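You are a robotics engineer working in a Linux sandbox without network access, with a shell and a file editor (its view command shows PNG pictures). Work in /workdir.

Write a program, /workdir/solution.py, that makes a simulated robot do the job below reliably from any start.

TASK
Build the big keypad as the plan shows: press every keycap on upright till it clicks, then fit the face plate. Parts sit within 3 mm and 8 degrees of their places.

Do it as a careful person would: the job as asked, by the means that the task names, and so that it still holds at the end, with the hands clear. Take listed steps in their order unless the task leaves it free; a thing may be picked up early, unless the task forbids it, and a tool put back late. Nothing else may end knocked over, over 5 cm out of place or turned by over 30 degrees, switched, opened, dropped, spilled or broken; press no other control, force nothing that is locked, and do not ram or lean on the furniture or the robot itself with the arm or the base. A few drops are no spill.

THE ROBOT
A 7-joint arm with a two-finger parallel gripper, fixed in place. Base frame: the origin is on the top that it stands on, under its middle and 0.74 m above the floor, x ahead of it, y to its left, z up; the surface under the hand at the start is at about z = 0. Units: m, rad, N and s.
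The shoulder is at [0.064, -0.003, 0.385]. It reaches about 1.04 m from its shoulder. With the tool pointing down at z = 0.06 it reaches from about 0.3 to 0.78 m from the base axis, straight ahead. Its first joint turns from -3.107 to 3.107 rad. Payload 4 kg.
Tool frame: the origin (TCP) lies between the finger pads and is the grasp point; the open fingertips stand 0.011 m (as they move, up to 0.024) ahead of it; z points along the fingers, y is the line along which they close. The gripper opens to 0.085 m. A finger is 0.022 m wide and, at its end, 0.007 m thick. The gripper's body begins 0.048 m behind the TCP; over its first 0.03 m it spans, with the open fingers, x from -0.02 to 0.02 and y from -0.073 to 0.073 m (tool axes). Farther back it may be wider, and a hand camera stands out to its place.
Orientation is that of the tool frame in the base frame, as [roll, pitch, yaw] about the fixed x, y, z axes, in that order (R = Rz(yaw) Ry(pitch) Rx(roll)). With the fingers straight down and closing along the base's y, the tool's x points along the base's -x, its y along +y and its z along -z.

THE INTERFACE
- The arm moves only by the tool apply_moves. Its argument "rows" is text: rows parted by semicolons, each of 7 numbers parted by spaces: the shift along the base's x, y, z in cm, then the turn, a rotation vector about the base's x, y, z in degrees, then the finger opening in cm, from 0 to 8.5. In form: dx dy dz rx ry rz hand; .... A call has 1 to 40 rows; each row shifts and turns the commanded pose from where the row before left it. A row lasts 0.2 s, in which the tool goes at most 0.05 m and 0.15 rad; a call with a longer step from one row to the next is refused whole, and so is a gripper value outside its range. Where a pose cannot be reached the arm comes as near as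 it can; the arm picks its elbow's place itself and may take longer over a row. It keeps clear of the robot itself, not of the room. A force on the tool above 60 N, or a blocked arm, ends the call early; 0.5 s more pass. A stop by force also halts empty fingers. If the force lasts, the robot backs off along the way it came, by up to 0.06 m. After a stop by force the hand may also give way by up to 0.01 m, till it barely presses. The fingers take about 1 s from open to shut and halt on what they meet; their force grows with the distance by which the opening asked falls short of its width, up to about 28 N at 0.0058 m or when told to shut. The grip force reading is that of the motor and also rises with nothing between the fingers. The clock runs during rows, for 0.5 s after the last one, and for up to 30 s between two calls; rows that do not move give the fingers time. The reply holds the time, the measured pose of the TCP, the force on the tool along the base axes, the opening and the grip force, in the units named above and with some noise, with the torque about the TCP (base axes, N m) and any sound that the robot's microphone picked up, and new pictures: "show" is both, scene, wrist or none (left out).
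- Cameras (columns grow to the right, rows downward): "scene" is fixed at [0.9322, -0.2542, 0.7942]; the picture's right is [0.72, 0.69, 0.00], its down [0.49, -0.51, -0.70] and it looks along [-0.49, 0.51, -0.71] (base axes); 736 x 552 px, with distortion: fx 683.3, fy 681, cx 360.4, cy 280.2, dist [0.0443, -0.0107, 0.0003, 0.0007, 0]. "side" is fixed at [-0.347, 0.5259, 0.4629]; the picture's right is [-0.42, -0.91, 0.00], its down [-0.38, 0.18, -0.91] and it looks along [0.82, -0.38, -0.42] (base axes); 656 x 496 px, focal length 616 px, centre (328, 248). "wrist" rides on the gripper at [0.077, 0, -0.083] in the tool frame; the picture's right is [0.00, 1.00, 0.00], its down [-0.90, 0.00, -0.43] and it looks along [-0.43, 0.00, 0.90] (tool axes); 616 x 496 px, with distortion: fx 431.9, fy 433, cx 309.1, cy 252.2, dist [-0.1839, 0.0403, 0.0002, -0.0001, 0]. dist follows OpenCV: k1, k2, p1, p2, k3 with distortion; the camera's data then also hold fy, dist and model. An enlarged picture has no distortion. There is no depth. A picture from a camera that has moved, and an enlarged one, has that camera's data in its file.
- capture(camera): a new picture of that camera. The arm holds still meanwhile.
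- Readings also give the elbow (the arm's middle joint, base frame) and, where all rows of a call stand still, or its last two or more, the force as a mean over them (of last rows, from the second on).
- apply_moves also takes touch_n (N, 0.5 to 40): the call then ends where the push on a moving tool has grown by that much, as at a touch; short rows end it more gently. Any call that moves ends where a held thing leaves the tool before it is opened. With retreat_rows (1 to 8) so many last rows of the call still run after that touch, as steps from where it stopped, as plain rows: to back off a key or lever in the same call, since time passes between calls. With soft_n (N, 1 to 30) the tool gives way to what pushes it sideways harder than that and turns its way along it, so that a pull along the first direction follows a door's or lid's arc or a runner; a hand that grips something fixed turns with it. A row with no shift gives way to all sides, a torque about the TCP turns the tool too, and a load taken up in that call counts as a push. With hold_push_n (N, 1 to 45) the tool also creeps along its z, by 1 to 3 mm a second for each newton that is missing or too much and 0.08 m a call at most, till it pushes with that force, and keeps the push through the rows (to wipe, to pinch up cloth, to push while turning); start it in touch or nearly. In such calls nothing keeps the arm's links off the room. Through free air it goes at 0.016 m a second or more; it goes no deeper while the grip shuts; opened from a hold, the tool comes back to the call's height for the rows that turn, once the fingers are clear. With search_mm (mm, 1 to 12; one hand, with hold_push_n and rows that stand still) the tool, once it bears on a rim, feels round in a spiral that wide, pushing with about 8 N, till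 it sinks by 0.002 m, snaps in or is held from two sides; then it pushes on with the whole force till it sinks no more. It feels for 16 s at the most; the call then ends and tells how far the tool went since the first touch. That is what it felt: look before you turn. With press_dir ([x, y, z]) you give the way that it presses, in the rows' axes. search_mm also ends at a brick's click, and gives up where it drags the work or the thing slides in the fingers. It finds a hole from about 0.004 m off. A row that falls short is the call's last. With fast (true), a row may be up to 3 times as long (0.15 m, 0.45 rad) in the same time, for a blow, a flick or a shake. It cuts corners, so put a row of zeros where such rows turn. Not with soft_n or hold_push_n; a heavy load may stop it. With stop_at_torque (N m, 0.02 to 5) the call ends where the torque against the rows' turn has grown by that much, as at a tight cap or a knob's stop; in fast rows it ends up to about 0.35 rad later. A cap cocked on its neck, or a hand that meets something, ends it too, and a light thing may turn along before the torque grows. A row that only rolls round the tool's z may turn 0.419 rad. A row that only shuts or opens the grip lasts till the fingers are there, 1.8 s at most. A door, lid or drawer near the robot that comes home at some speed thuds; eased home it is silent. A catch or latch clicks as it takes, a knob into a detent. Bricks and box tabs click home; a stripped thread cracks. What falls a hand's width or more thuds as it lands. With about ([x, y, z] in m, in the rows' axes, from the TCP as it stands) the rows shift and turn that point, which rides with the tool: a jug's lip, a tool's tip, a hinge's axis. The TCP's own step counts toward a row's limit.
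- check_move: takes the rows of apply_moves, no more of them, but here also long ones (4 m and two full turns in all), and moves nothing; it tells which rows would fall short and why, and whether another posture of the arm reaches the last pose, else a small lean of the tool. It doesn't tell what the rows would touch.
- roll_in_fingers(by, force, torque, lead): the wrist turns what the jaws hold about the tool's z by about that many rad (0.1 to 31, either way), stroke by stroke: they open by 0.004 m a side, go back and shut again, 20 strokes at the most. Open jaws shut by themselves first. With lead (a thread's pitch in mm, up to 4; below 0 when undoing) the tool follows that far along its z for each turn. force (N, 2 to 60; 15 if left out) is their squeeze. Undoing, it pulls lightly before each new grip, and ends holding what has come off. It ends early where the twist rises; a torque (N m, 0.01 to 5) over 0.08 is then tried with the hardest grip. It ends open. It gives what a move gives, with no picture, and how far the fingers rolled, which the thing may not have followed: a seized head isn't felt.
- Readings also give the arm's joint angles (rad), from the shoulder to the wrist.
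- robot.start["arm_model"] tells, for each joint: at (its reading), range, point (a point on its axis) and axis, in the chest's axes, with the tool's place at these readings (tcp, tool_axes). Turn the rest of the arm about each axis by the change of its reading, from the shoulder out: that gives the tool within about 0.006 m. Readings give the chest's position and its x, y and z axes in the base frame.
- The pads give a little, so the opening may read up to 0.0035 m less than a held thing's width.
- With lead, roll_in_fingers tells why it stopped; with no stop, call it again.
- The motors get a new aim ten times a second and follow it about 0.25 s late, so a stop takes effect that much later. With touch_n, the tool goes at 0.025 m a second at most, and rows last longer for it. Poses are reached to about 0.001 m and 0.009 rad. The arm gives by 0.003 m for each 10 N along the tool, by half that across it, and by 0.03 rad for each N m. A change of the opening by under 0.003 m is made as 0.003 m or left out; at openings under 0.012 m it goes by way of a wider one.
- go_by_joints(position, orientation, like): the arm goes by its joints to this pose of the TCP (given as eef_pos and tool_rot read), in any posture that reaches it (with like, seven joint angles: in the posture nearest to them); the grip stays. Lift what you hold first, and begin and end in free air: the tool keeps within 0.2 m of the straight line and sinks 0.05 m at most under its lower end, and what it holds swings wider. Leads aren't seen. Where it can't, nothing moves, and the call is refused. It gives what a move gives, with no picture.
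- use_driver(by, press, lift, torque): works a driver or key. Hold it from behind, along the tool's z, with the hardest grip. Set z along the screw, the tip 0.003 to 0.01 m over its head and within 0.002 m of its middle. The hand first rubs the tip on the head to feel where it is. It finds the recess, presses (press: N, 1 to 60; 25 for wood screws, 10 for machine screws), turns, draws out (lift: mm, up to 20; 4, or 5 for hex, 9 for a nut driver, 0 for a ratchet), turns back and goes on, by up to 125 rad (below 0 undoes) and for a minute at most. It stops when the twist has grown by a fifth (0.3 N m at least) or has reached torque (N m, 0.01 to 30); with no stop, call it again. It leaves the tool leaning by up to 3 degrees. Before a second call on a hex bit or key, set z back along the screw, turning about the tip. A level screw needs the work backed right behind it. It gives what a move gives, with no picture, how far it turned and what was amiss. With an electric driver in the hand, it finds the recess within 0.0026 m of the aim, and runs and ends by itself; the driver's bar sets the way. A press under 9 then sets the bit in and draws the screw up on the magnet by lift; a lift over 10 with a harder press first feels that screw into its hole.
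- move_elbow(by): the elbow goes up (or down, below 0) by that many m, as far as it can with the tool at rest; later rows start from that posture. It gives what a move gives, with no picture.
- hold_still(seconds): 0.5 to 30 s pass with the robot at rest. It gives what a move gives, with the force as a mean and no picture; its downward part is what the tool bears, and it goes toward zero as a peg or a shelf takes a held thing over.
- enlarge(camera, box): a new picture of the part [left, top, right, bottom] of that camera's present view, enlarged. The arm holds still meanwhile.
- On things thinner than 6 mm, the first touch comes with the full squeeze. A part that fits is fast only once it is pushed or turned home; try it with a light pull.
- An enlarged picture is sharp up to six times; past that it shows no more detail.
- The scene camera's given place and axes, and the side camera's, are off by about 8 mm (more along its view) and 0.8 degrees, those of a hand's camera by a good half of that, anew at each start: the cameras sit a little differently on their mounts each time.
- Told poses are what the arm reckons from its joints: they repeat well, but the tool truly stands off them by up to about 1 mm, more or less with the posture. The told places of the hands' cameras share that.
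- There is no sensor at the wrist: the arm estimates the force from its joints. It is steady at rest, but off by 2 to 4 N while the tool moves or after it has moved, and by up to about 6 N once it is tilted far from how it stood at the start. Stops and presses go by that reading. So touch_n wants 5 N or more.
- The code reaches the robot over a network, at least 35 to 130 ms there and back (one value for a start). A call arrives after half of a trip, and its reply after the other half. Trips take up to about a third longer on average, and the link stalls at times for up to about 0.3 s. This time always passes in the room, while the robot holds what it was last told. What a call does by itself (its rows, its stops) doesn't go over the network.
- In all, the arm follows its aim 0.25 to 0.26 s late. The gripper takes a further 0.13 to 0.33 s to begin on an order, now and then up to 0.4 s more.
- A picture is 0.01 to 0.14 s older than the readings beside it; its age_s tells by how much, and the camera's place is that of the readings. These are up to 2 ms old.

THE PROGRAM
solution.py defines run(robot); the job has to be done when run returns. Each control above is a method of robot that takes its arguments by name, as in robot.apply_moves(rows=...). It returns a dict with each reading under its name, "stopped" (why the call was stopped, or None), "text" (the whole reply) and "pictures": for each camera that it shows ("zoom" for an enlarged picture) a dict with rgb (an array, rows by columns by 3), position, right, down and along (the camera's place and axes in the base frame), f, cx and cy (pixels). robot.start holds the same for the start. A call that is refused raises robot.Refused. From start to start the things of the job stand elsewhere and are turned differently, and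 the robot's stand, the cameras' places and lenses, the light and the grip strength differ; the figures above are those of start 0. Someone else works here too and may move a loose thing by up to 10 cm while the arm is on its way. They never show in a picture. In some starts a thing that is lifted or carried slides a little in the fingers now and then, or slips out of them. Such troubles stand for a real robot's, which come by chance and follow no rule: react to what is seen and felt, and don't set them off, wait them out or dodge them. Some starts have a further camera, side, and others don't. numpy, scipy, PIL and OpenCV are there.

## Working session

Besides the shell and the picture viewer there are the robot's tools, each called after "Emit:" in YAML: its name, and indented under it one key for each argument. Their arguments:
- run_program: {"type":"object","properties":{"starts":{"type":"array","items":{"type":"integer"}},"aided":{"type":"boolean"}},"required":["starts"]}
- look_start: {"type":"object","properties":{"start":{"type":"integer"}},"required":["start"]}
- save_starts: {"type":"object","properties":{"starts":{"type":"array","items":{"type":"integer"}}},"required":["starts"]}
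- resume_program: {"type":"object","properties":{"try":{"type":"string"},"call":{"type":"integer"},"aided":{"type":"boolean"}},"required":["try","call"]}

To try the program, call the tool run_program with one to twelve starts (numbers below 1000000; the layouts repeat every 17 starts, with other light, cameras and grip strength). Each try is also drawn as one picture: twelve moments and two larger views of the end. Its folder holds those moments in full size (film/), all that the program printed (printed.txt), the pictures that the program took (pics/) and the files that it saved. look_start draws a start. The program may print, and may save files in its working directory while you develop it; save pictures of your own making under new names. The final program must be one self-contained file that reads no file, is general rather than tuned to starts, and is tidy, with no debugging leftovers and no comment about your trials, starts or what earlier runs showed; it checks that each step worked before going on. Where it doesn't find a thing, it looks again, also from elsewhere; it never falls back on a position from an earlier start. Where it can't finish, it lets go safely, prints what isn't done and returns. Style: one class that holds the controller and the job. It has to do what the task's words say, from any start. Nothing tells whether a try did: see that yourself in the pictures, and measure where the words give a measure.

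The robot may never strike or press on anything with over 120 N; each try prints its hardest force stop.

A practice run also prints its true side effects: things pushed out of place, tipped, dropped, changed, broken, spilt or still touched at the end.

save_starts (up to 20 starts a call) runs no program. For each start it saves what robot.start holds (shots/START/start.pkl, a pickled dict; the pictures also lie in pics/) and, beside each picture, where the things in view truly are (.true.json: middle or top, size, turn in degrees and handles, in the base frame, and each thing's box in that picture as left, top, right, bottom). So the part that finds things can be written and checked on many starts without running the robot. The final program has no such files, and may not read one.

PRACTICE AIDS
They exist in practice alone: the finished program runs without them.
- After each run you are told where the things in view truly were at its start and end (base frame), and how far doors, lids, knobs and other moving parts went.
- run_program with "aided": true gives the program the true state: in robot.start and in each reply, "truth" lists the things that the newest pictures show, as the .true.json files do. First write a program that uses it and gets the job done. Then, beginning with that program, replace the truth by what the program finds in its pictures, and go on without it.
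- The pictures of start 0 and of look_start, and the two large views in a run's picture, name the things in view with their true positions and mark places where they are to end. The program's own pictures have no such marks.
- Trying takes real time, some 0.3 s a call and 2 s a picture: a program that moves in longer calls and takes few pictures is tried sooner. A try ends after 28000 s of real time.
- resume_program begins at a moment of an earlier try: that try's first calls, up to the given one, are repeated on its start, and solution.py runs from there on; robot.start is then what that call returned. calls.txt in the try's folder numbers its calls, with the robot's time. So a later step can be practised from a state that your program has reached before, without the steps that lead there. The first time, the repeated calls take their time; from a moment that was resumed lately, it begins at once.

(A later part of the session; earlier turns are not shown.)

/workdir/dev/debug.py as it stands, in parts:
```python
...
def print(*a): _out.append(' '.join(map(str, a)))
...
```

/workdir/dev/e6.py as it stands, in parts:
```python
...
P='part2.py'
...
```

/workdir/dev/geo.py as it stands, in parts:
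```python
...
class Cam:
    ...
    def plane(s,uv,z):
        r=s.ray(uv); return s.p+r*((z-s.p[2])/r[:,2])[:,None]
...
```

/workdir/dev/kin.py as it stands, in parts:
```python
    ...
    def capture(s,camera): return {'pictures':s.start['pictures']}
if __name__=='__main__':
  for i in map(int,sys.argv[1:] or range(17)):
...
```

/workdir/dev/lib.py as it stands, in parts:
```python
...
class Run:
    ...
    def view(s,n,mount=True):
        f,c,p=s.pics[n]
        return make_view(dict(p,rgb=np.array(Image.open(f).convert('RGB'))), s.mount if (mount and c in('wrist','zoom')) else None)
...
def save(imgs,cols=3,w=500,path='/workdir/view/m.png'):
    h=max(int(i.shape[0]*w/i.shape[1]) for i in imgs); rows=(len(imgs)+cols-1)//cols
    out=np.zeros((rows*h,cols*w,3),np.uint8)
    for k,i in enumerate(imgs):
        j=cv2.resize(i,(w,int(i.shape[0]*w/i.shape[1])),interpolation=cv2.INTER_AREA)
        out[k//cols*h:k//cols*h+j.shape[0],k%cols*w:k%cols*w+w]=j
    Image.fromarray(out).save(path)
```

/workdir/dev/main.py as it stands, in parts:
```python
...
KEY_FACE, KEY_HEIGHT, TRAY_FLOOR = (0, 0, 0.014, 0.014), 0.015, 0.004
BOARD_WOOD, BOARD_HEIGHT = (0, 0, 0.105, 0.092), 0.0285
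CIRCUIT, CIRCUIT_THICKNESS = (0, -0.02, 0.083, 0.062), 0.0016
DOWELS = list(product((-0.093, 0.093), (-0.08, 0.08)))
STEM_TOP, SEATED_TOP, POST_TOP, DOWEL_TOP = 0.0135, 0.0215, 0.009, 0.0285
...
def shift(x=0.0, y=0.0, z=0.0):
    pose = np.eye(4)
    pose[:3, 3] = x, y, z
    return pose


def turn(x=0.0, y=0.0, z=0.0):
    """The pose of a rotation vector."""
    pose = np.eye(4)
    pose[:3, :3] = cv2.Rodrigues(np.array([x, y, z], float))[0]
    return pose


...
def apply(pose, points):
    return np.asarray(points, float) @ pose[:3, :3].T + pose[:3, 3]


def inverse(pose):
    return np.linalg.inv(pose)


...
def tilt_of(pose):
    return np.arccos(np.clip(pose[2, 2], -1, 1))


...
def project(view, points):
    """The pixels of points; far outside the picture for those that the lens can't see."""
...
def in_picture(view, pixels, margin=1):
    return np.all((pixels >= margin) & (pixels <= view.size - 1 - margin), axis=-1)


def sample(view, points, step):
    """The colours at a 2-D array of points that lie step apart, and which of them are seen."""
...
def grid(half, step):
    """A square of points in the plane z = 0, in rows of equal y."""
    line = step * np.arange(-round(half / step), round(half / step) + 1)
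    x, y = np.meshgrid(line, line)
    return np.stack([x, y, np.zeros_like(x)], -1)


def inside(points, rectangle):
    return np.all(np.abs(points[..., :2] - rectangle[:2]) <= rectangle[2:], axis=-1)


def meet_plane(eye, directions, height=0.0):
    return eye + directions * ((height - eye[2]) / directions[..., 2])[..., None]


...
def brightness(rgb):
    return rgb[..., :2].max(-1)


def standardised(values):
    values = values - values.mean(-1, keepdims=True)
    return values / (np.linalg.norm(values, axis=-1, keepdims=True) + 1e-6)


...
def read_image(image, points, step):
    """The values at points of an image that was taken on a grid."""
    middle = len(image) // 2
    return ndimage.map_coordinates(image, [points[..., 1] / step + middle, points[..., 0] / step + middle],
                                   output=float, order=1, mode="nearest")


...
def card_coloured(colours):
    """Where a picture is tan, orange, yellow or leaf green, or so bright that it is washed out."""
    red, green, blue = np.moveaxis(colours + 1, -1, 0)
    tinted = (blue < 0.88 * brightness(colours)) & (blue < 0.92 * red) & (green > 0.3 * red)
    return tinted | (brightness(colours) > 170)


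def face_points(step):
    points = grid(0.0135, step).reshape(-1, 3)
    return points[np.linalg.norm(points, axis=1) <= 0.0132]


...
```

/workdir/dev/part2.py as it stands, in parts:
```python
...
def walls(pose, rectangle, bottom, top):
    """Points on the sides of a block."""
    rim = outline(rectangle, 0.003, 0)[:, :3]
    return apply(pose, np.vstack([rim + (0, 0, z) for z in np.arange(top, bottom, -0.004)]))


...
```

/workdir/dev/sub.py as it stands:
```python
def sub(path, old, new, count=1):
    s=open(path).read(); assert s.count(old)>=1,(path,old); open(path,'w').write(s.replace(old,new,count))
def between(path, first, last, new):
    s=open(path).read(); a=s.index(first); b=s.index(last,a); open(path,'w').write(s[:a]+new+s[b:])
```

View /workdir/view/m.png

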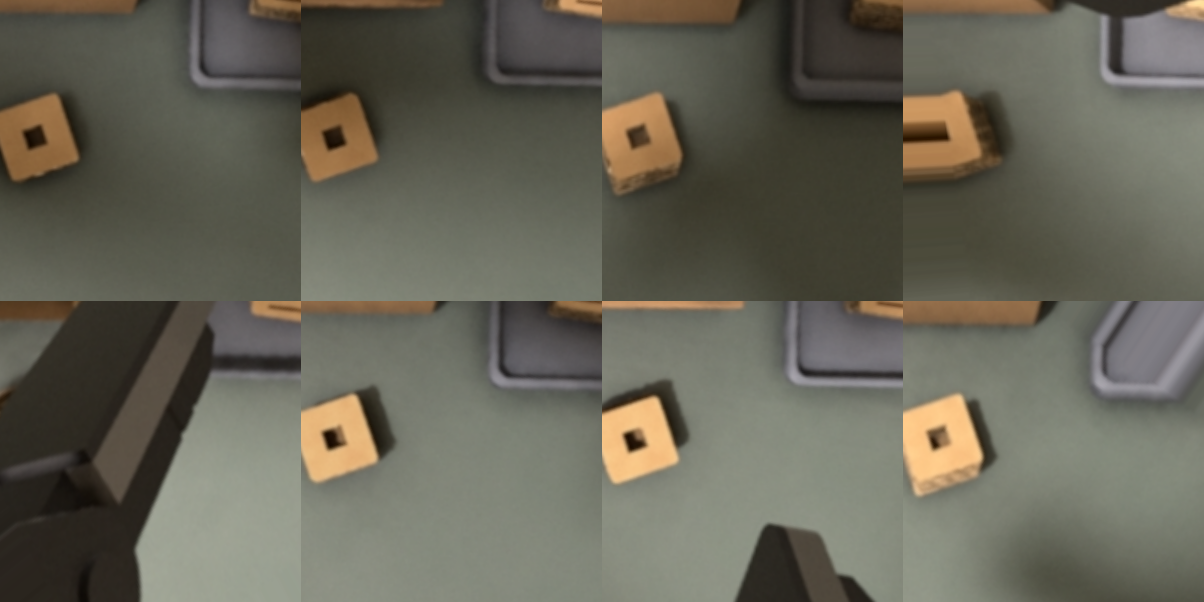

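```bash
cd /workdir/dev; python3 - <<'E'
from lib import *
R=Run('024_start0')
c=R.cases[0]; print(c['name'],c['ring'],c['point'])
for t in R.log[c['ring'][0]-1][3]['truth']:
    if 'keycap' in t['name']: print(t)
E
```

```text
Confirm [65, 68, 72, 76, 80, 85, 89] (np.float64(0.3782937861233781), np.float64(0.28942089627487416), np.float64(0.02917417889769802))
{'name': 'number keycap', 'centre': [0.09, 0.239, 0.012], 'size': [0.028, 0.028, 0.015], 'yaw': 8.0, 'tilt': 0, 'foot_top_z': [0.004, 0.019]}
{'name': 'clear keycap', 'centre': [0.15, 0.239, 0.012], 'size': [0.028, 0.028, 0.015], 'yaw': -5.0, 'tilt': 0, 'foot_top_z': [0.004, 0.019]}
{'name': 'number keycap', 'centre': [0.21, 0.239, 0.012], 'size': [0.028, 0.028, 0.015], 'yaw': 84.0, 'tilt': 0, 'foot_top_z': [0.004, 0.019]}
{'name': 'number keycap', 'centre': [0.297, 0.245, 0.016], 'size': [0.028, 0.028, 0.015], 'yaw': -10.0, 'tilt': 17, 'foot_top_z': [0.004, 0.028]}
{'name': 'number keycap', 'centre': [0.09, 0.311, 0.012], 'size': [0.028, 0.028, 0.015], 'yaw': -6.0, 'tilt': 0, 'foot_top_z': [0.004, 0.019]}
{'name': 'number keycap', 'centre': [0.15, 0.311, 0.012], 'size': [0.028, 0.028, 0.015], 'yaw': -88.0, 'tilt': 0, 'foot_top_z': [0.004, 0.019]}
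{'name': 'confirm keycap', 'centre': [0.364, 0.287, 0.04], 'size': [0.028, 0.028, 0.015], 'yaw': -21.0, 'tilt': 28, 'foot_top_z': [0.027, 0.053]}
{'name': 'number keycap', 'centre': [0.27, 0.311, 0.012], 'size': [0.028, 0.028, 0.015], 'yaw': 14.0, 'tilt': 0, 'foot_top_z': [0.004, 0.019]}
{'name': 'number keycap', 'centre': [0.621, 0.195, 0.012], 'size': [0.028, 0.028, 0.015], 'yaw': -7.0, 'tilt': 0, 'foot_top_z': [0.004, 0.019]}
{'name': 'number keycap', 'centre': [0.681, 0.194, 0.012], 'size': [0.028, 0.028, 0.015], 'yaw': 6.0, 'tilt': 0, 'foot_top_z': [0.004, 0.019]}
{'name': 'cancel keycap', 'centre': [0.741, 0.194, 0.012], 'size': [0.028, 0.028, 0.015], 'yaw': -3.0, 'tilt': 0, 'foot_top_z': [0.004, 0.019]}
{'name': 'number keycap', 'centre': [0.801, 0.193, 0.012], 'size': [0.028, 0.028, 0.015], 'yaw': 93.0, 'tilt': 0, 'foot_top_z': [0.004, 0.019]}
{'name': 'small keycap tray', 'centre': [0.18, 0.275, 0.006], 'size': [0.26, 0.2, 0.011], 'yaw': 0.0, 'tilt': 0, 'foot_top_z': [0.0, 0.011]}
```

```bash
cd /workdir/dev; cat > cases.py <<'E'
from lib import *
def all_cases():
    out=[]
    for s in (0,1,3,7,10,13):
        R=Run('024_start%d'%s)
        for c in R.cases:
            c['R']=R; c['s']=s; c['truth']=None
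            n0=max(e[0] for e in R.log[:c['ring'][0]] if e[3].get('stopped')=='DROPPED')
            before=[t['centre'] for e in R.log[:n0-1] for t in e[3].get('truth',[]) if t['name'].endswith('keycap')]
            cand=[t for n in c['ring'] for e in R.log[n-1:n+1] for t in e[3].get('truth',[]) if t['name'].endswith('keycap')]
            cand=[t for t in cand if np.linalg.norm(np.array(before)-t['centre'],axis=1).min()>0.004 and t['name'][:4]==('numb' if c['name'].isdigit() else c['name'].lower()[:4])] or cand
            c['truth']=min(cand,key=lambda t:np.linalg.norm(np.array(t['centre'][:2])-c['point'][:2]))
            out.append(c)
    return out
if __name__=='__main__':
    C=all_cases(); imgs=[]
    for i,c in enumerate(C):
        t=c['truth']; print(i,c['s'],c['name'],len(c['ring']),t['name'][:7],t['centre'],t['tilt'],'d %.3f'%np.linalg.norm(np.array(t['centre'][:2])-c['point'][:2]))
        v=c['R'].view(c['ring'][0]); im=sample(v,np.array(t['centre'])+grid(0.04,0.0004),0.0004)[0][::-1].astype(np.uint8).copy()
        cv2.putText(im,'%d %s t%d'%(i,c['name'],t['tilt']),(3,16),0,0.55,(255,255,255),1); imgs.append(im)
    save(imgs,7,201)
E
python3 cases.py
```

```text
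0 0 Confirm 7 confirm [0.364, 0.287, 0.04] 28 d 0.014
1 0 2 7 number  [0.41, 0.296, 0.043] 90 d 0.020
2 0 1 7 number  [0.324, 0.324, 0.013] 154 d 0.071
3 0 Clear 7 clear k [0.325, 0.27, 0.014] 90 d 0.107
4 0 5 7 number  [0.449, 0.25, 0.043] 90 d 0.019
5 1 Confirm 7 confirm [0.261, -0.338, 0.044] 134 d 0.060
6 1 9 7 number  [0.218, -0.396, 0.043] 34 d 0.004
7 1 8 7 number  [0.212, -0.5, 0.04] 26 d 0.084
8 3 4 7 number  [0.1, 0.338, 0.012] 180 d 0.101
9 3 1 7 number  [0.318, 0.3, 0.016] 149 d 0.038
10 7 4 7 number  [0.198, 0.32, 0.018] 90 d 0.119
11 7 Cancel 7 cancel  [0.587, 0.283, 0.018] 23 d 0.074
12 7 7 7 number  [0.326, 0.25, 0.014] 90 d 0.075
13 7 Clear 7 clear k [0.252, 0.245, 0.012] 180 d 0.079
14 7 6 7 number  [0.501, 0.247, 0.044] 138 d 0.031
15 10 Confirm 7 confirm [0.237, 0.31, 0.018] 90 d 0.072
16 10 3 7 number  [0.572, 0.226, 0.015] 42 d 0.053
17 10 Cancel 7 cancel  [0.571, 0.28, 0.014] 34 d 0.060
18 13 4 7 number  [0.343, 0.297, 0.02] 55 d 0.064
19 13 2 7 number  [0.392, 0.282, 0.034] 26 d 0.049
20 13 5 7 number  [0.635, 0.211, 0.018] 161 d 0.064
21 13 3 7 number  [0.682, 0.228, 0.012] 180 d 0.107
```

View /workdir/view/m.png

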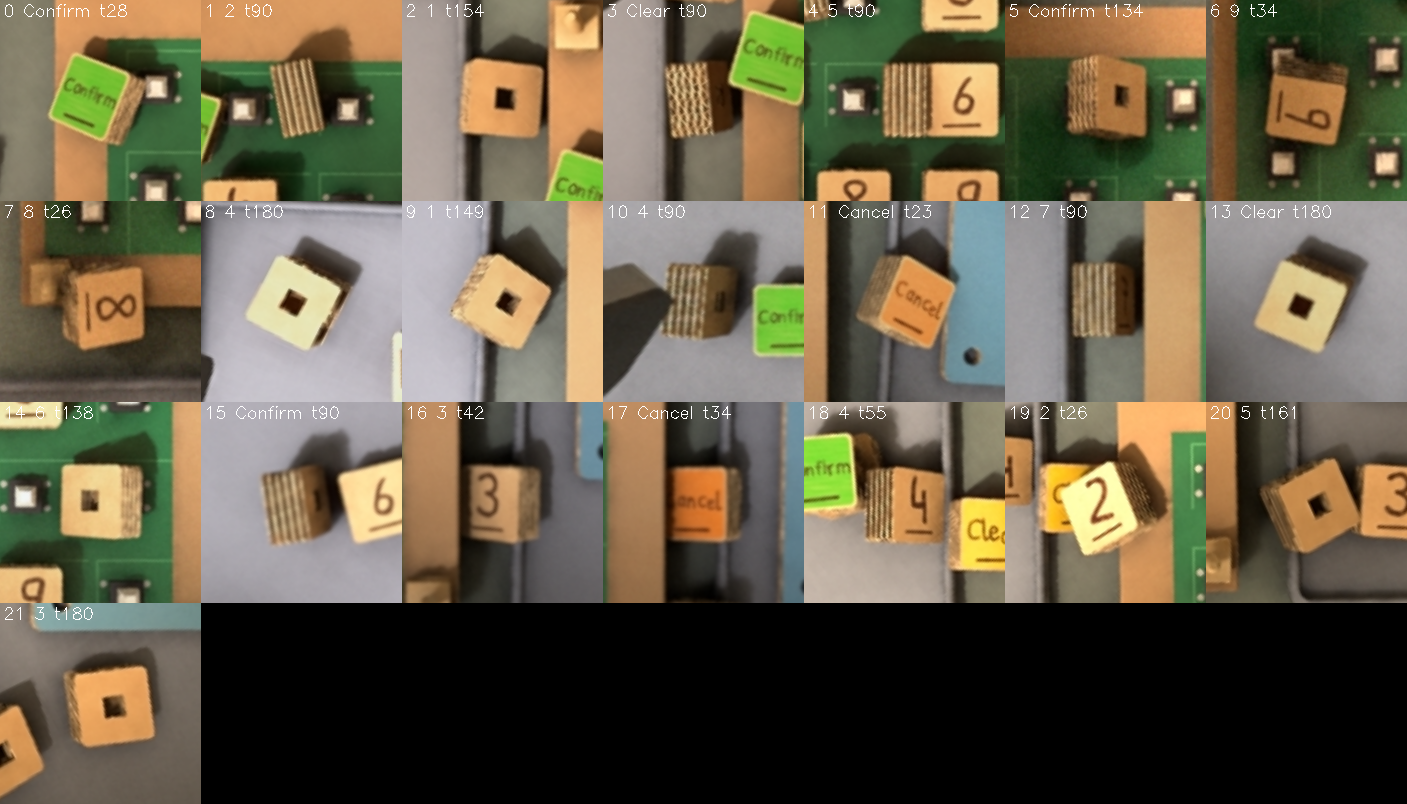

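```bash
cd /workdir/dev; cat > tip.py <<'E'
from lib import *
import time
SOCKET=(0,0,0.004,0.004); UNDERSIDE='underside'
_legend_image=legend_image
@lru_cache(maxsize=None)
def mark_image(name,blur):
    if name!=UNDERSIDE: return _legend_image(name,blur)
    image=np.zeros((321,321),np.float32); image[120:201,120:201]=255
    return cv2.GaussianBlur(image,(0,0),blur*1e4)
def ink2(view, plane, half, step, blur, reach):
    colours = sample(view, apply(plane, grid(half, step)), step)[0]
    light = cv2.GaussianBlur(colours[..., :2].mean(-1), (0, 0), 0.6)
    size = 2 * int(np.ceil(reach / step)) + 1
    paper = cv2.morphologyEx(light, cv2.MORPH_CLOSE, cv2.getStructuringElement(cv2.MORPH_ELLIPSE, (size, size)))
    return cv2.GaussianBlur((paper - light) / (paper + 10), (0, 0), blur / step)
YAWS=np.radians(np.arange(0,360,10))
@lru_cache(maxsize=None)
def bank_of(names,step):
    return standardised(np.array([read_image(mark_image(n,0.001),apply(turn(z=-y),face_points(step)),1e-4) for n,y in product(names,YAWS)],np.float32))
def spot_marks(view,plane,half,names):
    step=0.00125
    points=grid(half+0.015,step)
    colours,seen=sample(view,apply(plane,points),step)
    ink=ink2(view,plane,half+0.015,step,0.0006,0.006 if UNDERSIDE in names else 0.002)
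    card=cv2.blur(card_coloured(colours).astype(np.float32),(17,17))
    whole=ndimage.minimum_filter(seen,23,mode='constant')
    rows,columns=np.nonzero(whole&(card>0.75)&(cv2.blur(ink,(15,15))>0.012))
    bank=bank_of(names,step); across,up=np.rint(face_points(step)[:,:2]/step).astype(int).T
    def likeness(row,column): return standardised(ink[row[...,None]+up,column[...,None]+across])@bank.T
    scores=np.zeros_like(ink)
    for first in range(0,len(rows),4000):
        chunk=rows[first:first+4000],columns[first:first+4000]; scores[chunk]=likeness(*chunk).max(1)
    for row,column in np.argwhere((scores>0.55)&(scores==ndimage.maximum_filter(scores,9))):
        table=likeness(row,column).reshape(len(names),len(YAWS))
        for index in np.argsort(-table.max(1))[:3]:
            yield SimpleNamespace(name=names[index],pose=plane@shift(*points[row,column])@turn(z=YAWS[table[index].argmax()]),score=table[index].max())
SLANTS=[turn(z=az)@turn(y=t) for t in np.radians(np.arange(0,91,15)) for az in np.linspace(0,2*np.pi,max(1,round(24*np.sin(t))),endpoint=False)]
def scan(view,names,tiles,half=0.028):
    marks=[]
    for p in tiles:
        s=view.camera[:3,3]-p; s/=np.linalg.norm(s)
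        if not in_picture(view,project(view,p)): continue
        for sl in SLANTS:
            if sl[:3,2]@s>0.47:
                for nm in (tuple(names),(UNDERSIDE,)): marks+=spot_marks(view,shift(*p)@sl,half,nm)
    return sorted(marks,key=lambda m:-m.score)
def centre_of(m): return apply(m.pose,(0,0,-0.0075))
def true_tilt(m): t=np.degrees(tilt_of(m.pose)); return 180-t if m.name==UNDERSIDE else t
def off_ray(view,p,q):
    e=view.camera[:3,3]; d=(p-e)/np.linalg.norm(p-e); return np.linalg.norm(np.cross(q-e,d))
if __name__=='__main__':
    from cases import all_cases
    C=all_cases()
    for i in map(int,sys.argv[1:]):
        c=C[i]; T=np.array(c['truth']['centre']); print('case',i,c['name'],c['truth']['tilt'])
        for n in c['ring']:
            v=c['R'].view(n); t0=time.time()
            tiles=(np.array(c['point'])+grid(0.12,0.04)).reshape(-1,3)
            M=scan(v,[c['name']],tiles); dt=time.time()-t0
            good=[(k,m) for k,m in enumerate(M) if off_ray(v,centre_of(m),T)<0.008]
            bad=[m for m in M if off_ray(v,centre_of(m),T)>0.02]
            print('  ',n,'%.1fs'%dt,len(M),'good',[(k,m.name[:5],round(float(m.score),2),round(true_tilt(m))) for k,m in good[:2]],'bad',[(m.name[:5],round(float(m.score),2)) for m in bad[:2]])
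E
export OMP_NUM_THREADS=1; (timeout 560 python3 tip.py 1 3 14 > o1.txt &  timeout 560 python3 tip.py 4 10 17 > o2.txt; wait); cat o1.txt o2.txt
```

```text
case 4 5 90
   498 37.7s 5109 good [(493, 'under', 0.73, 135), (545, 'under', 0.72, 135)] bad [('under', 0.99), ('under', 0.99)]
   501 37.7s 7098 good [(3743, 'under', 0.61, 90), (3945, 'under', 0.6, 150)] bad [('under', 0.99), ('under', 0.99)]
   505 35.1s 6261 good [(411, 'under', 0.75, 90), (666, 'under', 0.72, 90)] bad [('under', 0.98), ('under', 0.98)]
   509 44.5s 6708 good [(864, 'under', 0.7, 90), (930, 'under', 0.7, 135)] bad [('under', 0.93), ('under', 0.93)]
   513 34.1s 6703 good [(55, 'under', 0.85, 90), (56, 'under', 0.85, 90)] bad [('under', 0.96), ('under', 0.95)]
   518 37.1s 6206 good [(2528, 'under', 0.61, 90), (3295, 'under', 0.6, 105)] bad [('under', 0.97), ('under', 0.97)]
   522 35.0s 6466 good [(1740, 'under', 0.65, 90), (1870, 'under', 0.64, 105)] bad [('under', 0.98), ('under', 0.98)]
case 10 4 90
   122 18.4s 3127 good [(364, 'under', 0.69, 105), (731, 'under', 0.65, 105)] bad [('under', 0.88), ('under', 0.88)]
   125 22.1s 4123 good [(0, 'under', 0.93, 90), (2, 'under', 0.9, 90)] bad [('under', 0.87), ('under', 0.86)]
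   129 21.4s 4456 good [] bad [('under', 0.9), ('under', 0.9)]
   133 22.9s 4546 good [(853, 'under', 0.65, 105), (1712, 'under', 0.61, 105)] bad [('under', 0.93), ('under', 0.92)]
   137 20.6s 4078 good [(967, 'under', 0.64, 105), (1884, '4', 0.6, 75)] bad [('under', 0.88), ('under', 0.87)]
   142 20.9s 3780 good [(0, 'under', 0.93, 90), (1, 'under', 0.93, 90)] bad [('under', 0.9), ('under', 0.9)]
   146 19.4s 4102 good [(9, 'under', 0.81, 120), (10, 'under', 0.8, 120)] bad [('under', 0.83), ('under', 0.82)]
case 17 Cancel 34
   274 19.5s 5728 good [(7, 'Cance', 0.81, 60), (21, 'Cance', 0.79, 45)] bad [('under', 0.83), ('Cance', 0.83)]
   277 23.5s 7382 good [(487, 'Cance', 0.72, 45), (841, 'Cance', 0.69, 60)] bad [('under', 0.9), ('under', 0.88)]
   281 19.7s 5931 good [(819, 'Cance', 0.68, 60), (987, 'Cance', 0.68, 60)] bad [('under', 0.85), ('under', 0.85)]
   285 20.5s 6193 good [(113, 'Cance', 0.74, 15), (117, 'Cance', 0.74, 15)] bad [('under', 0.86), ('under', 0.85)]
   289 16.5s 3329 good [(4, 'Cance', 0.83, 15), (10, 'Cance', 0.81, 15)] bad [('under', 0.86), ('under', 0.85)]
   294 18.3s 4331 good [(334, 'Cance', 0.71, 45), (536, 'Cance', 0.69, 75)] bad [('under', 0.89), ('under', 0.87)]
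   298 19.7s 5224 good [(3400, 'Cance', 0.61, 45), (3598, 'under', 0.6, 150)] bad [('under', 0.87), ('under', 0.86)]
```

```bash
cd /workdir/dev; cat > tip2.py <<'E'
from tip import *
def unit(v): return v/np.linalg.norm(v,axis=-1,keepdims=True)
def spots_of(view,plane,half,known,step=0.0015):
    points=grid(half,step); P=apply(plane,points)
    colours,seen=sample(view,P,step)
    card=cv2.blur(card_coloured(colours).astype(np.float32),(9,9))
    ink=cv2.blur(ink2(view,plane,half,step,0.0006,0.006),(7,7))
    spots=P[seen&(card>0.7)&(ink>0.03)]
    eye=view.camera[:3,3]
    for face in known:
        for depth in (0,0.0075,0.015):
            spots=spots[~inside(apply(inverse(face),meet_plane(eye,spots-eye,face[2,3]-depth)),KEY_FACE)]
    return spots
FP=grid(0.012,0.0015).reshape(-1,3); FP=FP[np.linalg.norm(FP,axis=1)<=0.0121]
RAMP=np.linalg.qr(np.c_[np.ones(len(FP)),FP[:,:2]])[0].astype(np.float32)
def flat(v): return standardised(v-v@RAMP@RAMP.T)
@lru_cache(maxsize=None)
def bank2(names):
    return flat(np.array([read_image(mark_image(n,0.0012),apply(turn(z=-y),FP),1e-4) for n,y in product(names,YAWS)],np.float32))
def scan2(view,names,spots):
    names=(*names,UNDERSIDE); bank=bank2(names); marks=[]
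    sights=unit(view.camera[:3,3]-spots)
    for sl in SLANTS:
        s=spots[sights@sl[:3,2]>0.47]
        if not len(s): continue
        light=brightness(sample(view,s[:,None]+apply(sl,FP),0.002)[0])
        sc=flat(-light)@bank.T
        for k in np.nonzero(sc.max(1)>0.6)[0]:
            j=sc[k].argmax(); marks.append((sc[k,j],names[j//36],s[k],sl,YAWS[j%36]))
    kept=[]
    for sc,nm,p,sl,y in sorted(marks,key=lambda m:-m[0]):
        if all(np.linalg.norm(p-m.pose[:3,3])>0.008 or nm!=m.name for m in kept): kept.append(SimpleNamespace(name=nm,score=sc,pose=shift(*p)@sl@turn(z=y)))
        if len(kept)>=8: break
    return kept
def others(c):
    T=np.array(c['truth']['centre']); R=c['R']
    return [np.array(t['centre']) for n in c['ring'] for t in R.log[n-1][3].get('truth',[]) if t['name'].endswith('keycap') and t['tilt']>15 and np.linalg.norm(T-t['centre'])>0.005]
if __name__=='__main__':
    from cases import all_cases
    C=all_cases(); out={}
    for i in map(int,sys.argv[2:]):
        c=C[i]; T=np.array(c['truth']['centre']); line='case %d %s %d:'%(i,c['name'],c['truth']['tilt']); O=others(c); t0=time.time(); ns=0
        for n in c['ring']:
            v=c['R'].view(n)
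            spots=spots_of(v,shift(*c['point']),0.14,c['known'])
            for o in O: spots=spots[np.linalg.norm(np.cross(o-v.camera[:3,3],unit(spots-v.camera[:3,3])),axis=1)>0.013]
            M=scan2(v,[c['name']],spots); ns+=len(spots); out[i,n]=M
            good=[(k,m) for k,m in enumerate(M) if off_ray(v,centre_of(m),T)<0.006]
            bad=[m for m in M if off_ray(v,centre_of(m),T)>=0.006]
            line+=' |'+''.join('#%d %s%.2f/%d'%(k,m.name[0],m.score,round(true_tilt(m))) for k,m in good[:1])+''.join(' (%s%.2f)'%(m.name[0],m.score) for m in bad[:1])
        print(line,'%.0fs %d'%(time.time()-t0,ns/7),flush=True)
    pickle.dump(out,open(sys.argv[1],'wb'))
E
export OMP_NUM_THREADS=1; (timeout 560 python3 tip2.py m1.pkl $(seq 0 10) > o1.txt &  timeout 560 python3 tip2.py m2.pkl $(seq 11 21) > o2.txt; wait); cat o1.txt o2.txt
```

```text
case 0 Confirm 28: |#0 C0.90/15 (C0.87) |#0 C0.96/30 (C0.88) | (C0.92) |#2 C0.87/60 (C0.89) |#0 C0.92/30 (C0.86) | (C0.88) | (C0.88) 126s 8754
case 1 2 90: | (u0.77) | (u0.80) | (u0.79) |#0 u0.92/90 (20.79) |#0 u0.91/90 (20.77) | (u0.80) | (u0.79) 148s 10747
case 2 1 154: |#0 u0.97/150 (10.84) | (u0.99) |#0 u0.96/150 (10.82) |#0 u0.93/150 (10.80) | (u0.93) |#0 u0.95/150 (u0.80) |#0 u0.98/165 (u0.86) 128s 9228
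case 11 Cancel 23: |#0 C0.91/15 (C0.87) | (C0.94) |#0 C0.90/30 (C0.88) | (C0.86) | (C0.84) | (C0.89) |#0 C0.90/45 (C0.84) 88s 6426
case 12 7 90: | (70.79) | (u0.87) | (70.80) | (u0.81) | (70.79) | (70.81) | (70.78) 65s 4436
case 13 Clear 180: |#0 u0.99/165 (C0.81) |#0 u0.95/180 (C0.80) | (u0.95) | (u0.96) |#0 u0.92/135 (C0.78) |#0 u0.98/180 (C0.81) |#0 u0.98/180 (u0.86) 68s 5025
case 14 6 138: |#1 60.87/60 (u0.95) | (60.81) |#2 60.83/15 (u0.97) |#0 u0.97/135 (60.82) |#0 u0.98/135 (u0.82) |#0 u0.97/135 (u0.86) | (60.83) 90s 7503
case 15 Confirm 90: | (C0.92) | (C0.88) | (C0.89) | (C0.87) | (C0.86) | (C0.89) | (C0.88) 44s 3691
case 16 3 42: |#0 30.83/60 (u0.80) | (u0.86) | (30.78) |#0 30.92/45 (30.77) |#0 30.93/15 (30.79) | (u0.82) | (u0.80) 73s 4545
case 17 Cancel 34: | (C0.87) | (u0.89) | (C0.87) |#2 C0.84/15 (C0.85) |#0 C0.86/15 (C0.84) | (C0.87) | (C0.84) 76s 5148
```

```bash
cd /workdir/dev; cat > ringview.py <<'E'
from lib import *
from cases import all_cases
C=all_cases(); imgs=[]
for i in map(int,sys.argv[1:]):
    c=C[i]; T=np.array(c['truth']['centre'])
    for n in c['ring']:
        v=c['R'].view(n)
        if n+1 in c['R'].pics and c['R'].pics[n+1][1]=='zoom':
            z=c['R'].view(n+1)
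            if in_picture(z,project(z,T),30): v=z
        P=v.camera.copy(); P[:3,3]=T
        imgs.append(np.clip(sample(v,apply(P,grid(0.04,0.0004)),0.0004)[0]*1.2,0,255).astype(np.uint8))
save(imgs,7,201)
E
python3 ringview.py 1 3 4 12 15
```

```text
(no output)
```

View /workdir/view/m.png

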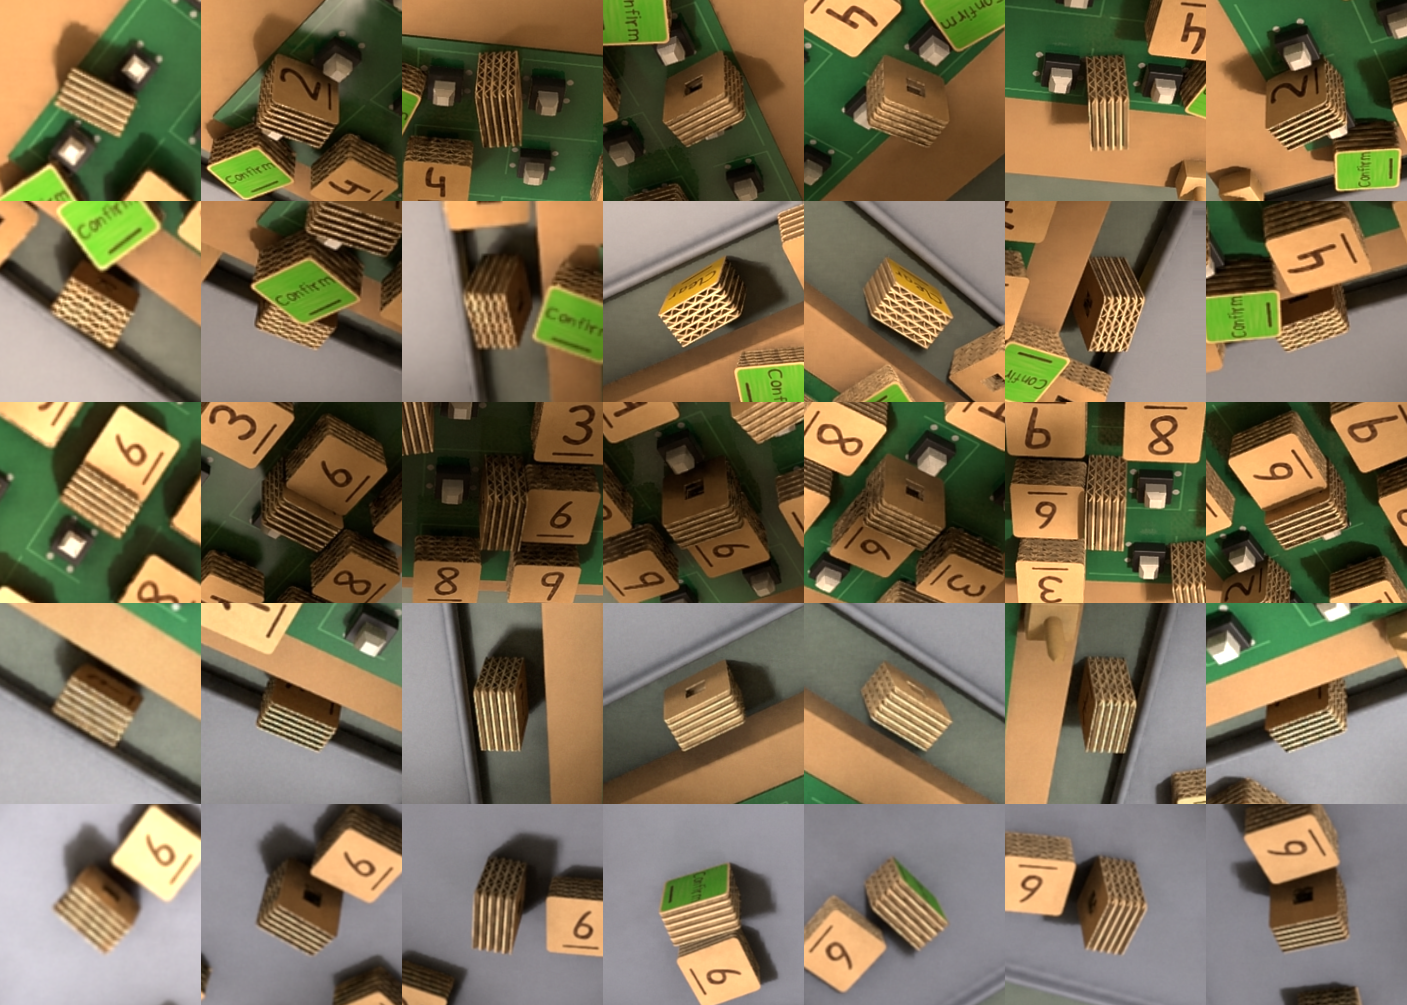

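```bash
cd /workdir/dev; cat > feat.py <<'E'
from lib import *
from cases import all_cases
C=all_cases(); imgs=[]
def rough(v):
    I=v.blurred[0][...,:2].mean(-1)
    a=cv2.GaussianBlur(I,(0,0),0.6); b=cv2.GaussianBlur(I,(0,0),1.6)
    e=np.abs(a-b)/(b+15)
    return cv2.medianBlur(np.clip(e*2500,0,255).astype(np.uint8),7)
for a in sys.argv[1:]:
    i,k=map(int,a.split(':')); c=C[i]; v=c['R'].view(c['ring'][k]); r=rough(v)
    print(a,np.median(r),np.percentile(r,98))
    card=cv2.blur(card_coloured(cv2.blur(v.blurred[0],(3,3))).astype(np.float32),(3,3))
    f=np.dstack([np.clip(r*2.0,0,255),np.clip(r*2.0,0,255),card*140]).astype(np.uint8)
    imgs+=[v.blurred[0].astype(np.uint8)[20:420,60:560],f[20:420,60:560]]
save(imgs,4,460)
E
python3 feat.py 4:3 5:2 9:1 12:4 17:2 21:5
```

```text
4:3 8.0 255.0
5:2 20.0 231.0
9:1 9.0 255.0
12:4 11.0 218.0
17:2 10.0 220.0
21:5 13.0 255.0
```

View /workdir/view/m.png

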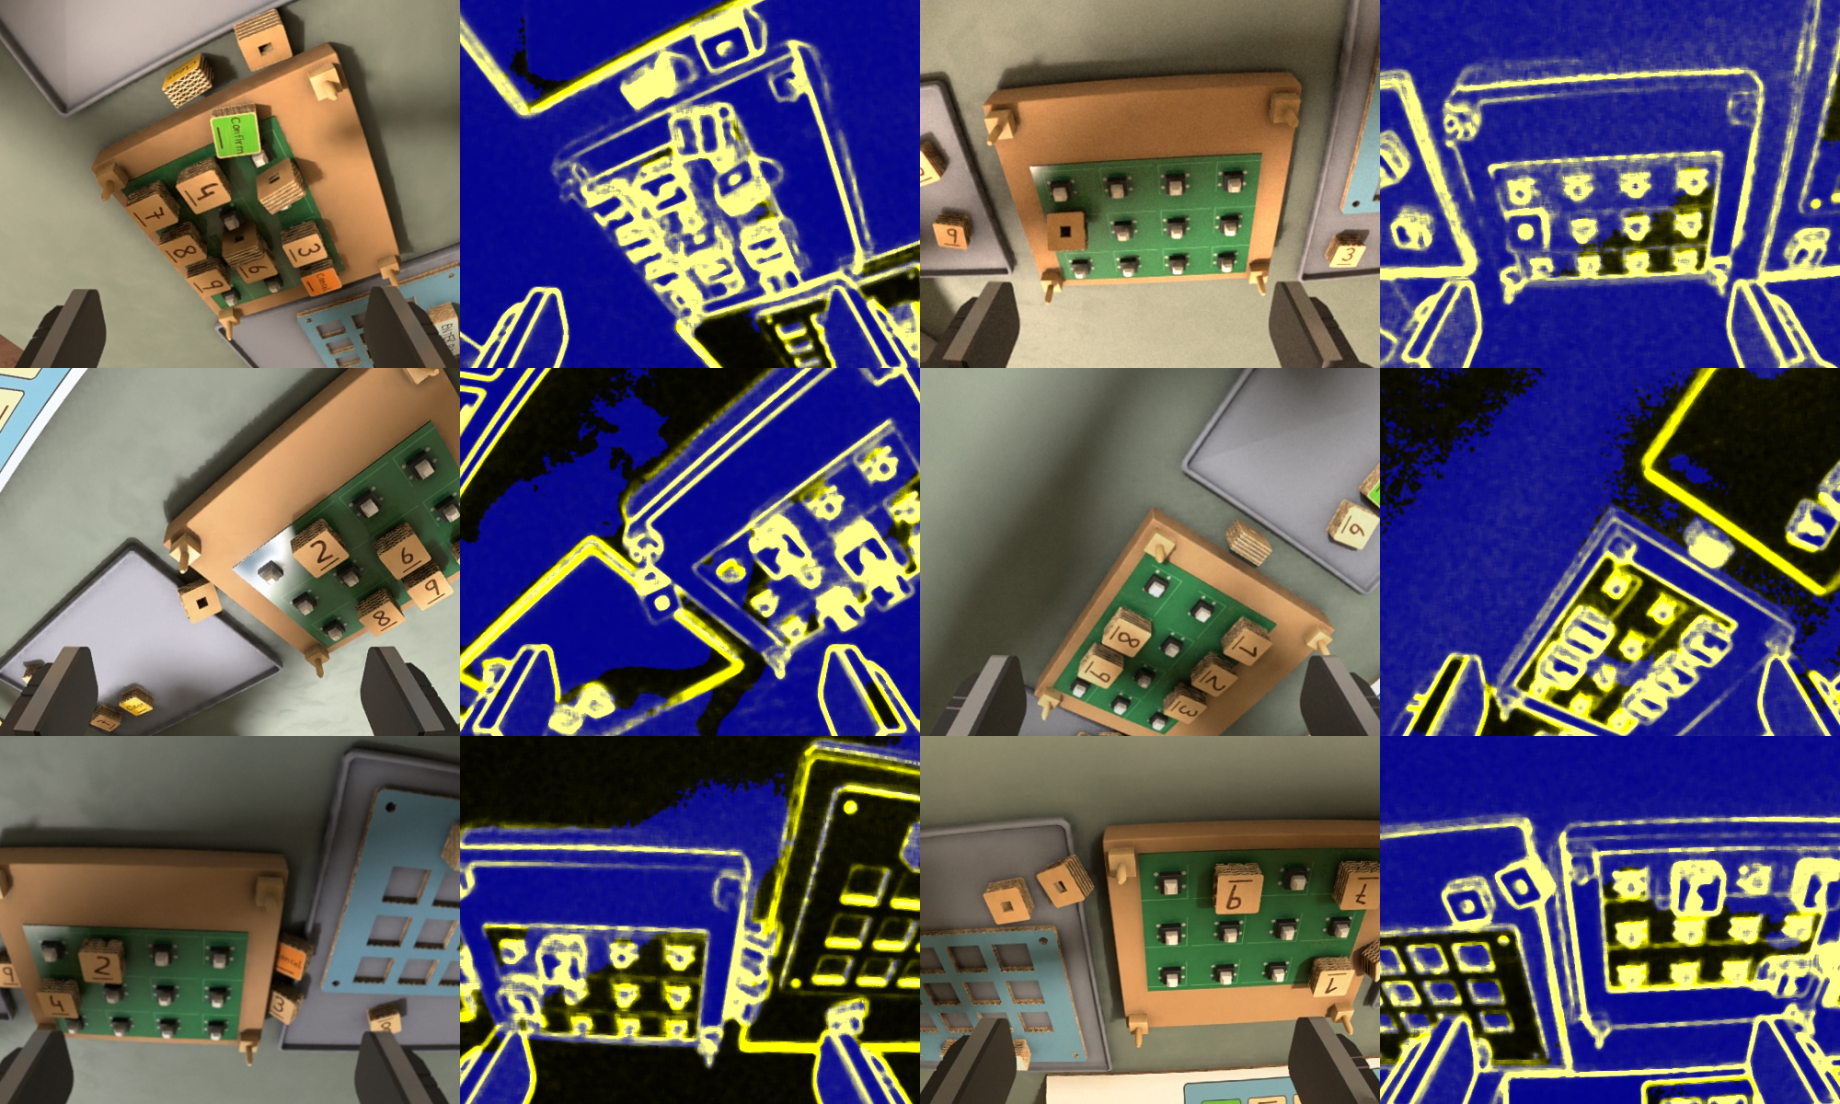

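```bash
cd /workdir/dev; cat > hull.py <<'E'
from lib import *
from scipy.optimize import differential_evolution
import time
HALF=np.array([0.014,0.014,0.0075])
def corners(pose,rect,bottom,top):
    x,y,hx,hy=rect
    return apply(pose,list(product((x-hx,x+hx),(y-hy,y+hy),(bottom,top))))
def cover(view,blocks,grow=0):
    mask=np.zeros(view.size[::-1],np.uint8)
    for pts in blocks:
        px=project(view,pts); px=px[px[:,0]>-5000]
        if len(px)>2: cv2.fillConvexPoly(mask,cv2.convexHull(np.rint(px).astype(np.int32)),1)
    return mask>0
def warmth(rgb):
    r,g,b=np.moveaxis(cv2.GaussianBlur(rgb,(0,0),0.8)+4,-1,0)
    return np.log(r/b)
def evidence(view,board,known,ref):
    w=warmth(view.blurred[0])
    wood=cover(view,[walls(board,BOARD_WOOD,-BOARD_HEIGHT,0)[::7]])&~cover(view,[walls(board,CIRCUIT,-0.001,0)])
    things=cover(view,[corners(k,(0,0,0.0145,0.0145),-KEY_HEIGHT,0) for k in known]+[corners(board,(x,y,0.008,0.008),0,POST_TOP) for x,y in DOWELS]+[corners(board,(x,y,0.003,0.003),0,DOWEL_TOP) for x,y in DOWELS])
    s=np.clip((w-ref+0.3)/0.1,-1,1)
    return np.where(wood|things,np.minimum(s,0),s).astype(np.float32)
def wood_ref(views,board):
    P=apply(board,grid(0.015,0.003)*(4,1,1)+(0,0.065,0)); vals=[]
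    for v in views:
        c,seen=sample(v,P,0.003); vals.append(np.log((c[...,0]+4)/(c[...,2]+4))[seen])
    return np.median(np.concatenate(vals))
if __name__=='__main__':
    from cases import all_cases
    C=all_cases(); imgs=[]
    for a in sys.argv[1:]:
        i,k=map(int,a.split(':')); c=C[i]; views=[c['R'].view(n) for n in c['ring']]; ref=wood_ref(views,c['board']); v=views[k]
        e=evidence(v,c['board'],c['known'],ref); print(a,ref,np.median(warmth(v.blurred[0])))
        f=np.dstack([e*120+128]*3).astype(np.uint8)
        imgs+=[v.blurred[0].astype(np.uint8)[20:420,60:560],f[20:420,60:560]]
    save(imgs,4,460)
E
python3 hull.py 4:3 5:2 8:0 11:4 15:3 21:5
```

```text
4:3 0.80091923 0.22895265
5:2 0.8807392 0.3018676
8:0 0.6550648 0.09372938
11:4 0.6729353 0.17446016
15:3 0.70536596 0.07958422
21:5 0.8278432 0.26995805
```

View /workdir/view/m.png

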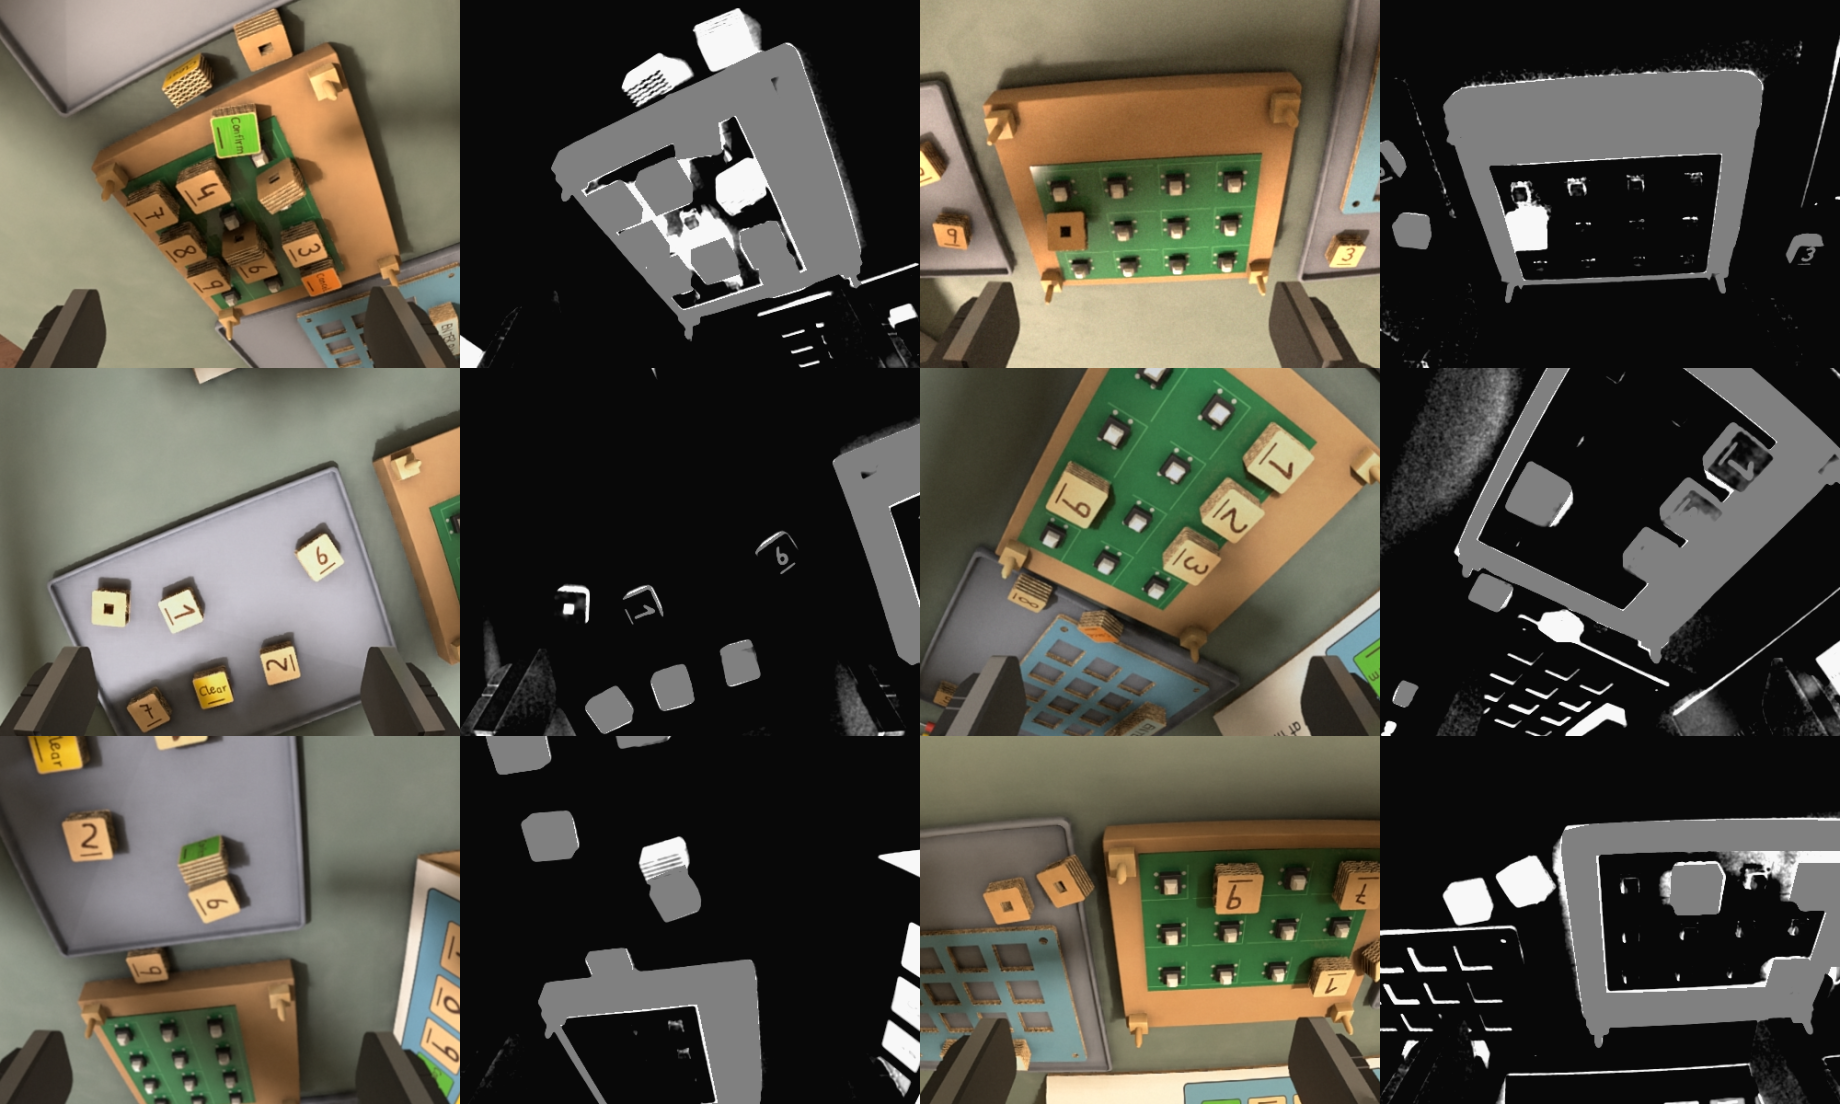

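```bash
cd /workdir/dev; python3 - <<'E'
from sub import *
between('hull.py','def warmth','if __name__','''def warmth(rgb):
    return np.log((rgb[...,0]+20)/(rgb[...,2]+20))
def evidence(view,board,known,ref):
    rgb=cv2.GaussianBlur(view.blurred[0],(0,0),0.8)
    w=warmth(rgb)+np.interp(rgb[...,0]/rgb[...,0].max(),(0.8,0.92),(0,0.3))
    wood=cover(view,[walls(board,(0,0,0.106,0.093),-BOARD_HEIGHT,0)[::7]])&~cover(view,[walls(board,(0,-0.02,0.082,0.061),-0.001,0)])
    things=cover(view,[corners(k,(0,0,0.0145,0.0145),-KEY_HEIGHT,0) for k in known]+[corners(board,(x,y,0.008,0.008),0,POST_TOP) for x,y in DOWELS]+[corners(board,(x,y,0.003,0.003),0,DOWEL_TOP) for x,y in DOWELS])
    s=np.clip((w-ref+0.25)/0.08,-1,1)
    return np.where(wood|things,np.minimum(s,0),s).astype(np.float32)
def wood_ref(views,board):
    P=apply(board,grid(0.015,0.003)*(4,1,1)+(0,0.065,0)); vals=[]
    for v in views:
        c,seen=sample(v,P,0.003); vals.append(warmth(c)[seen])
    return np.median(np.concatenate(vals))
''')
E
python3 hull.py 4:3 5:2 8:0 11:4 15:3 21:5
```

```text
4:3 0.7184747 0.20067069
5:2 0.7839204 0.26045522
8:0 0.5920501 0.082238145
11:4 0.6016754 0.1407725
15:3 0.60796124 0.070067614
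21:5 0.7462646 0.23309392
```

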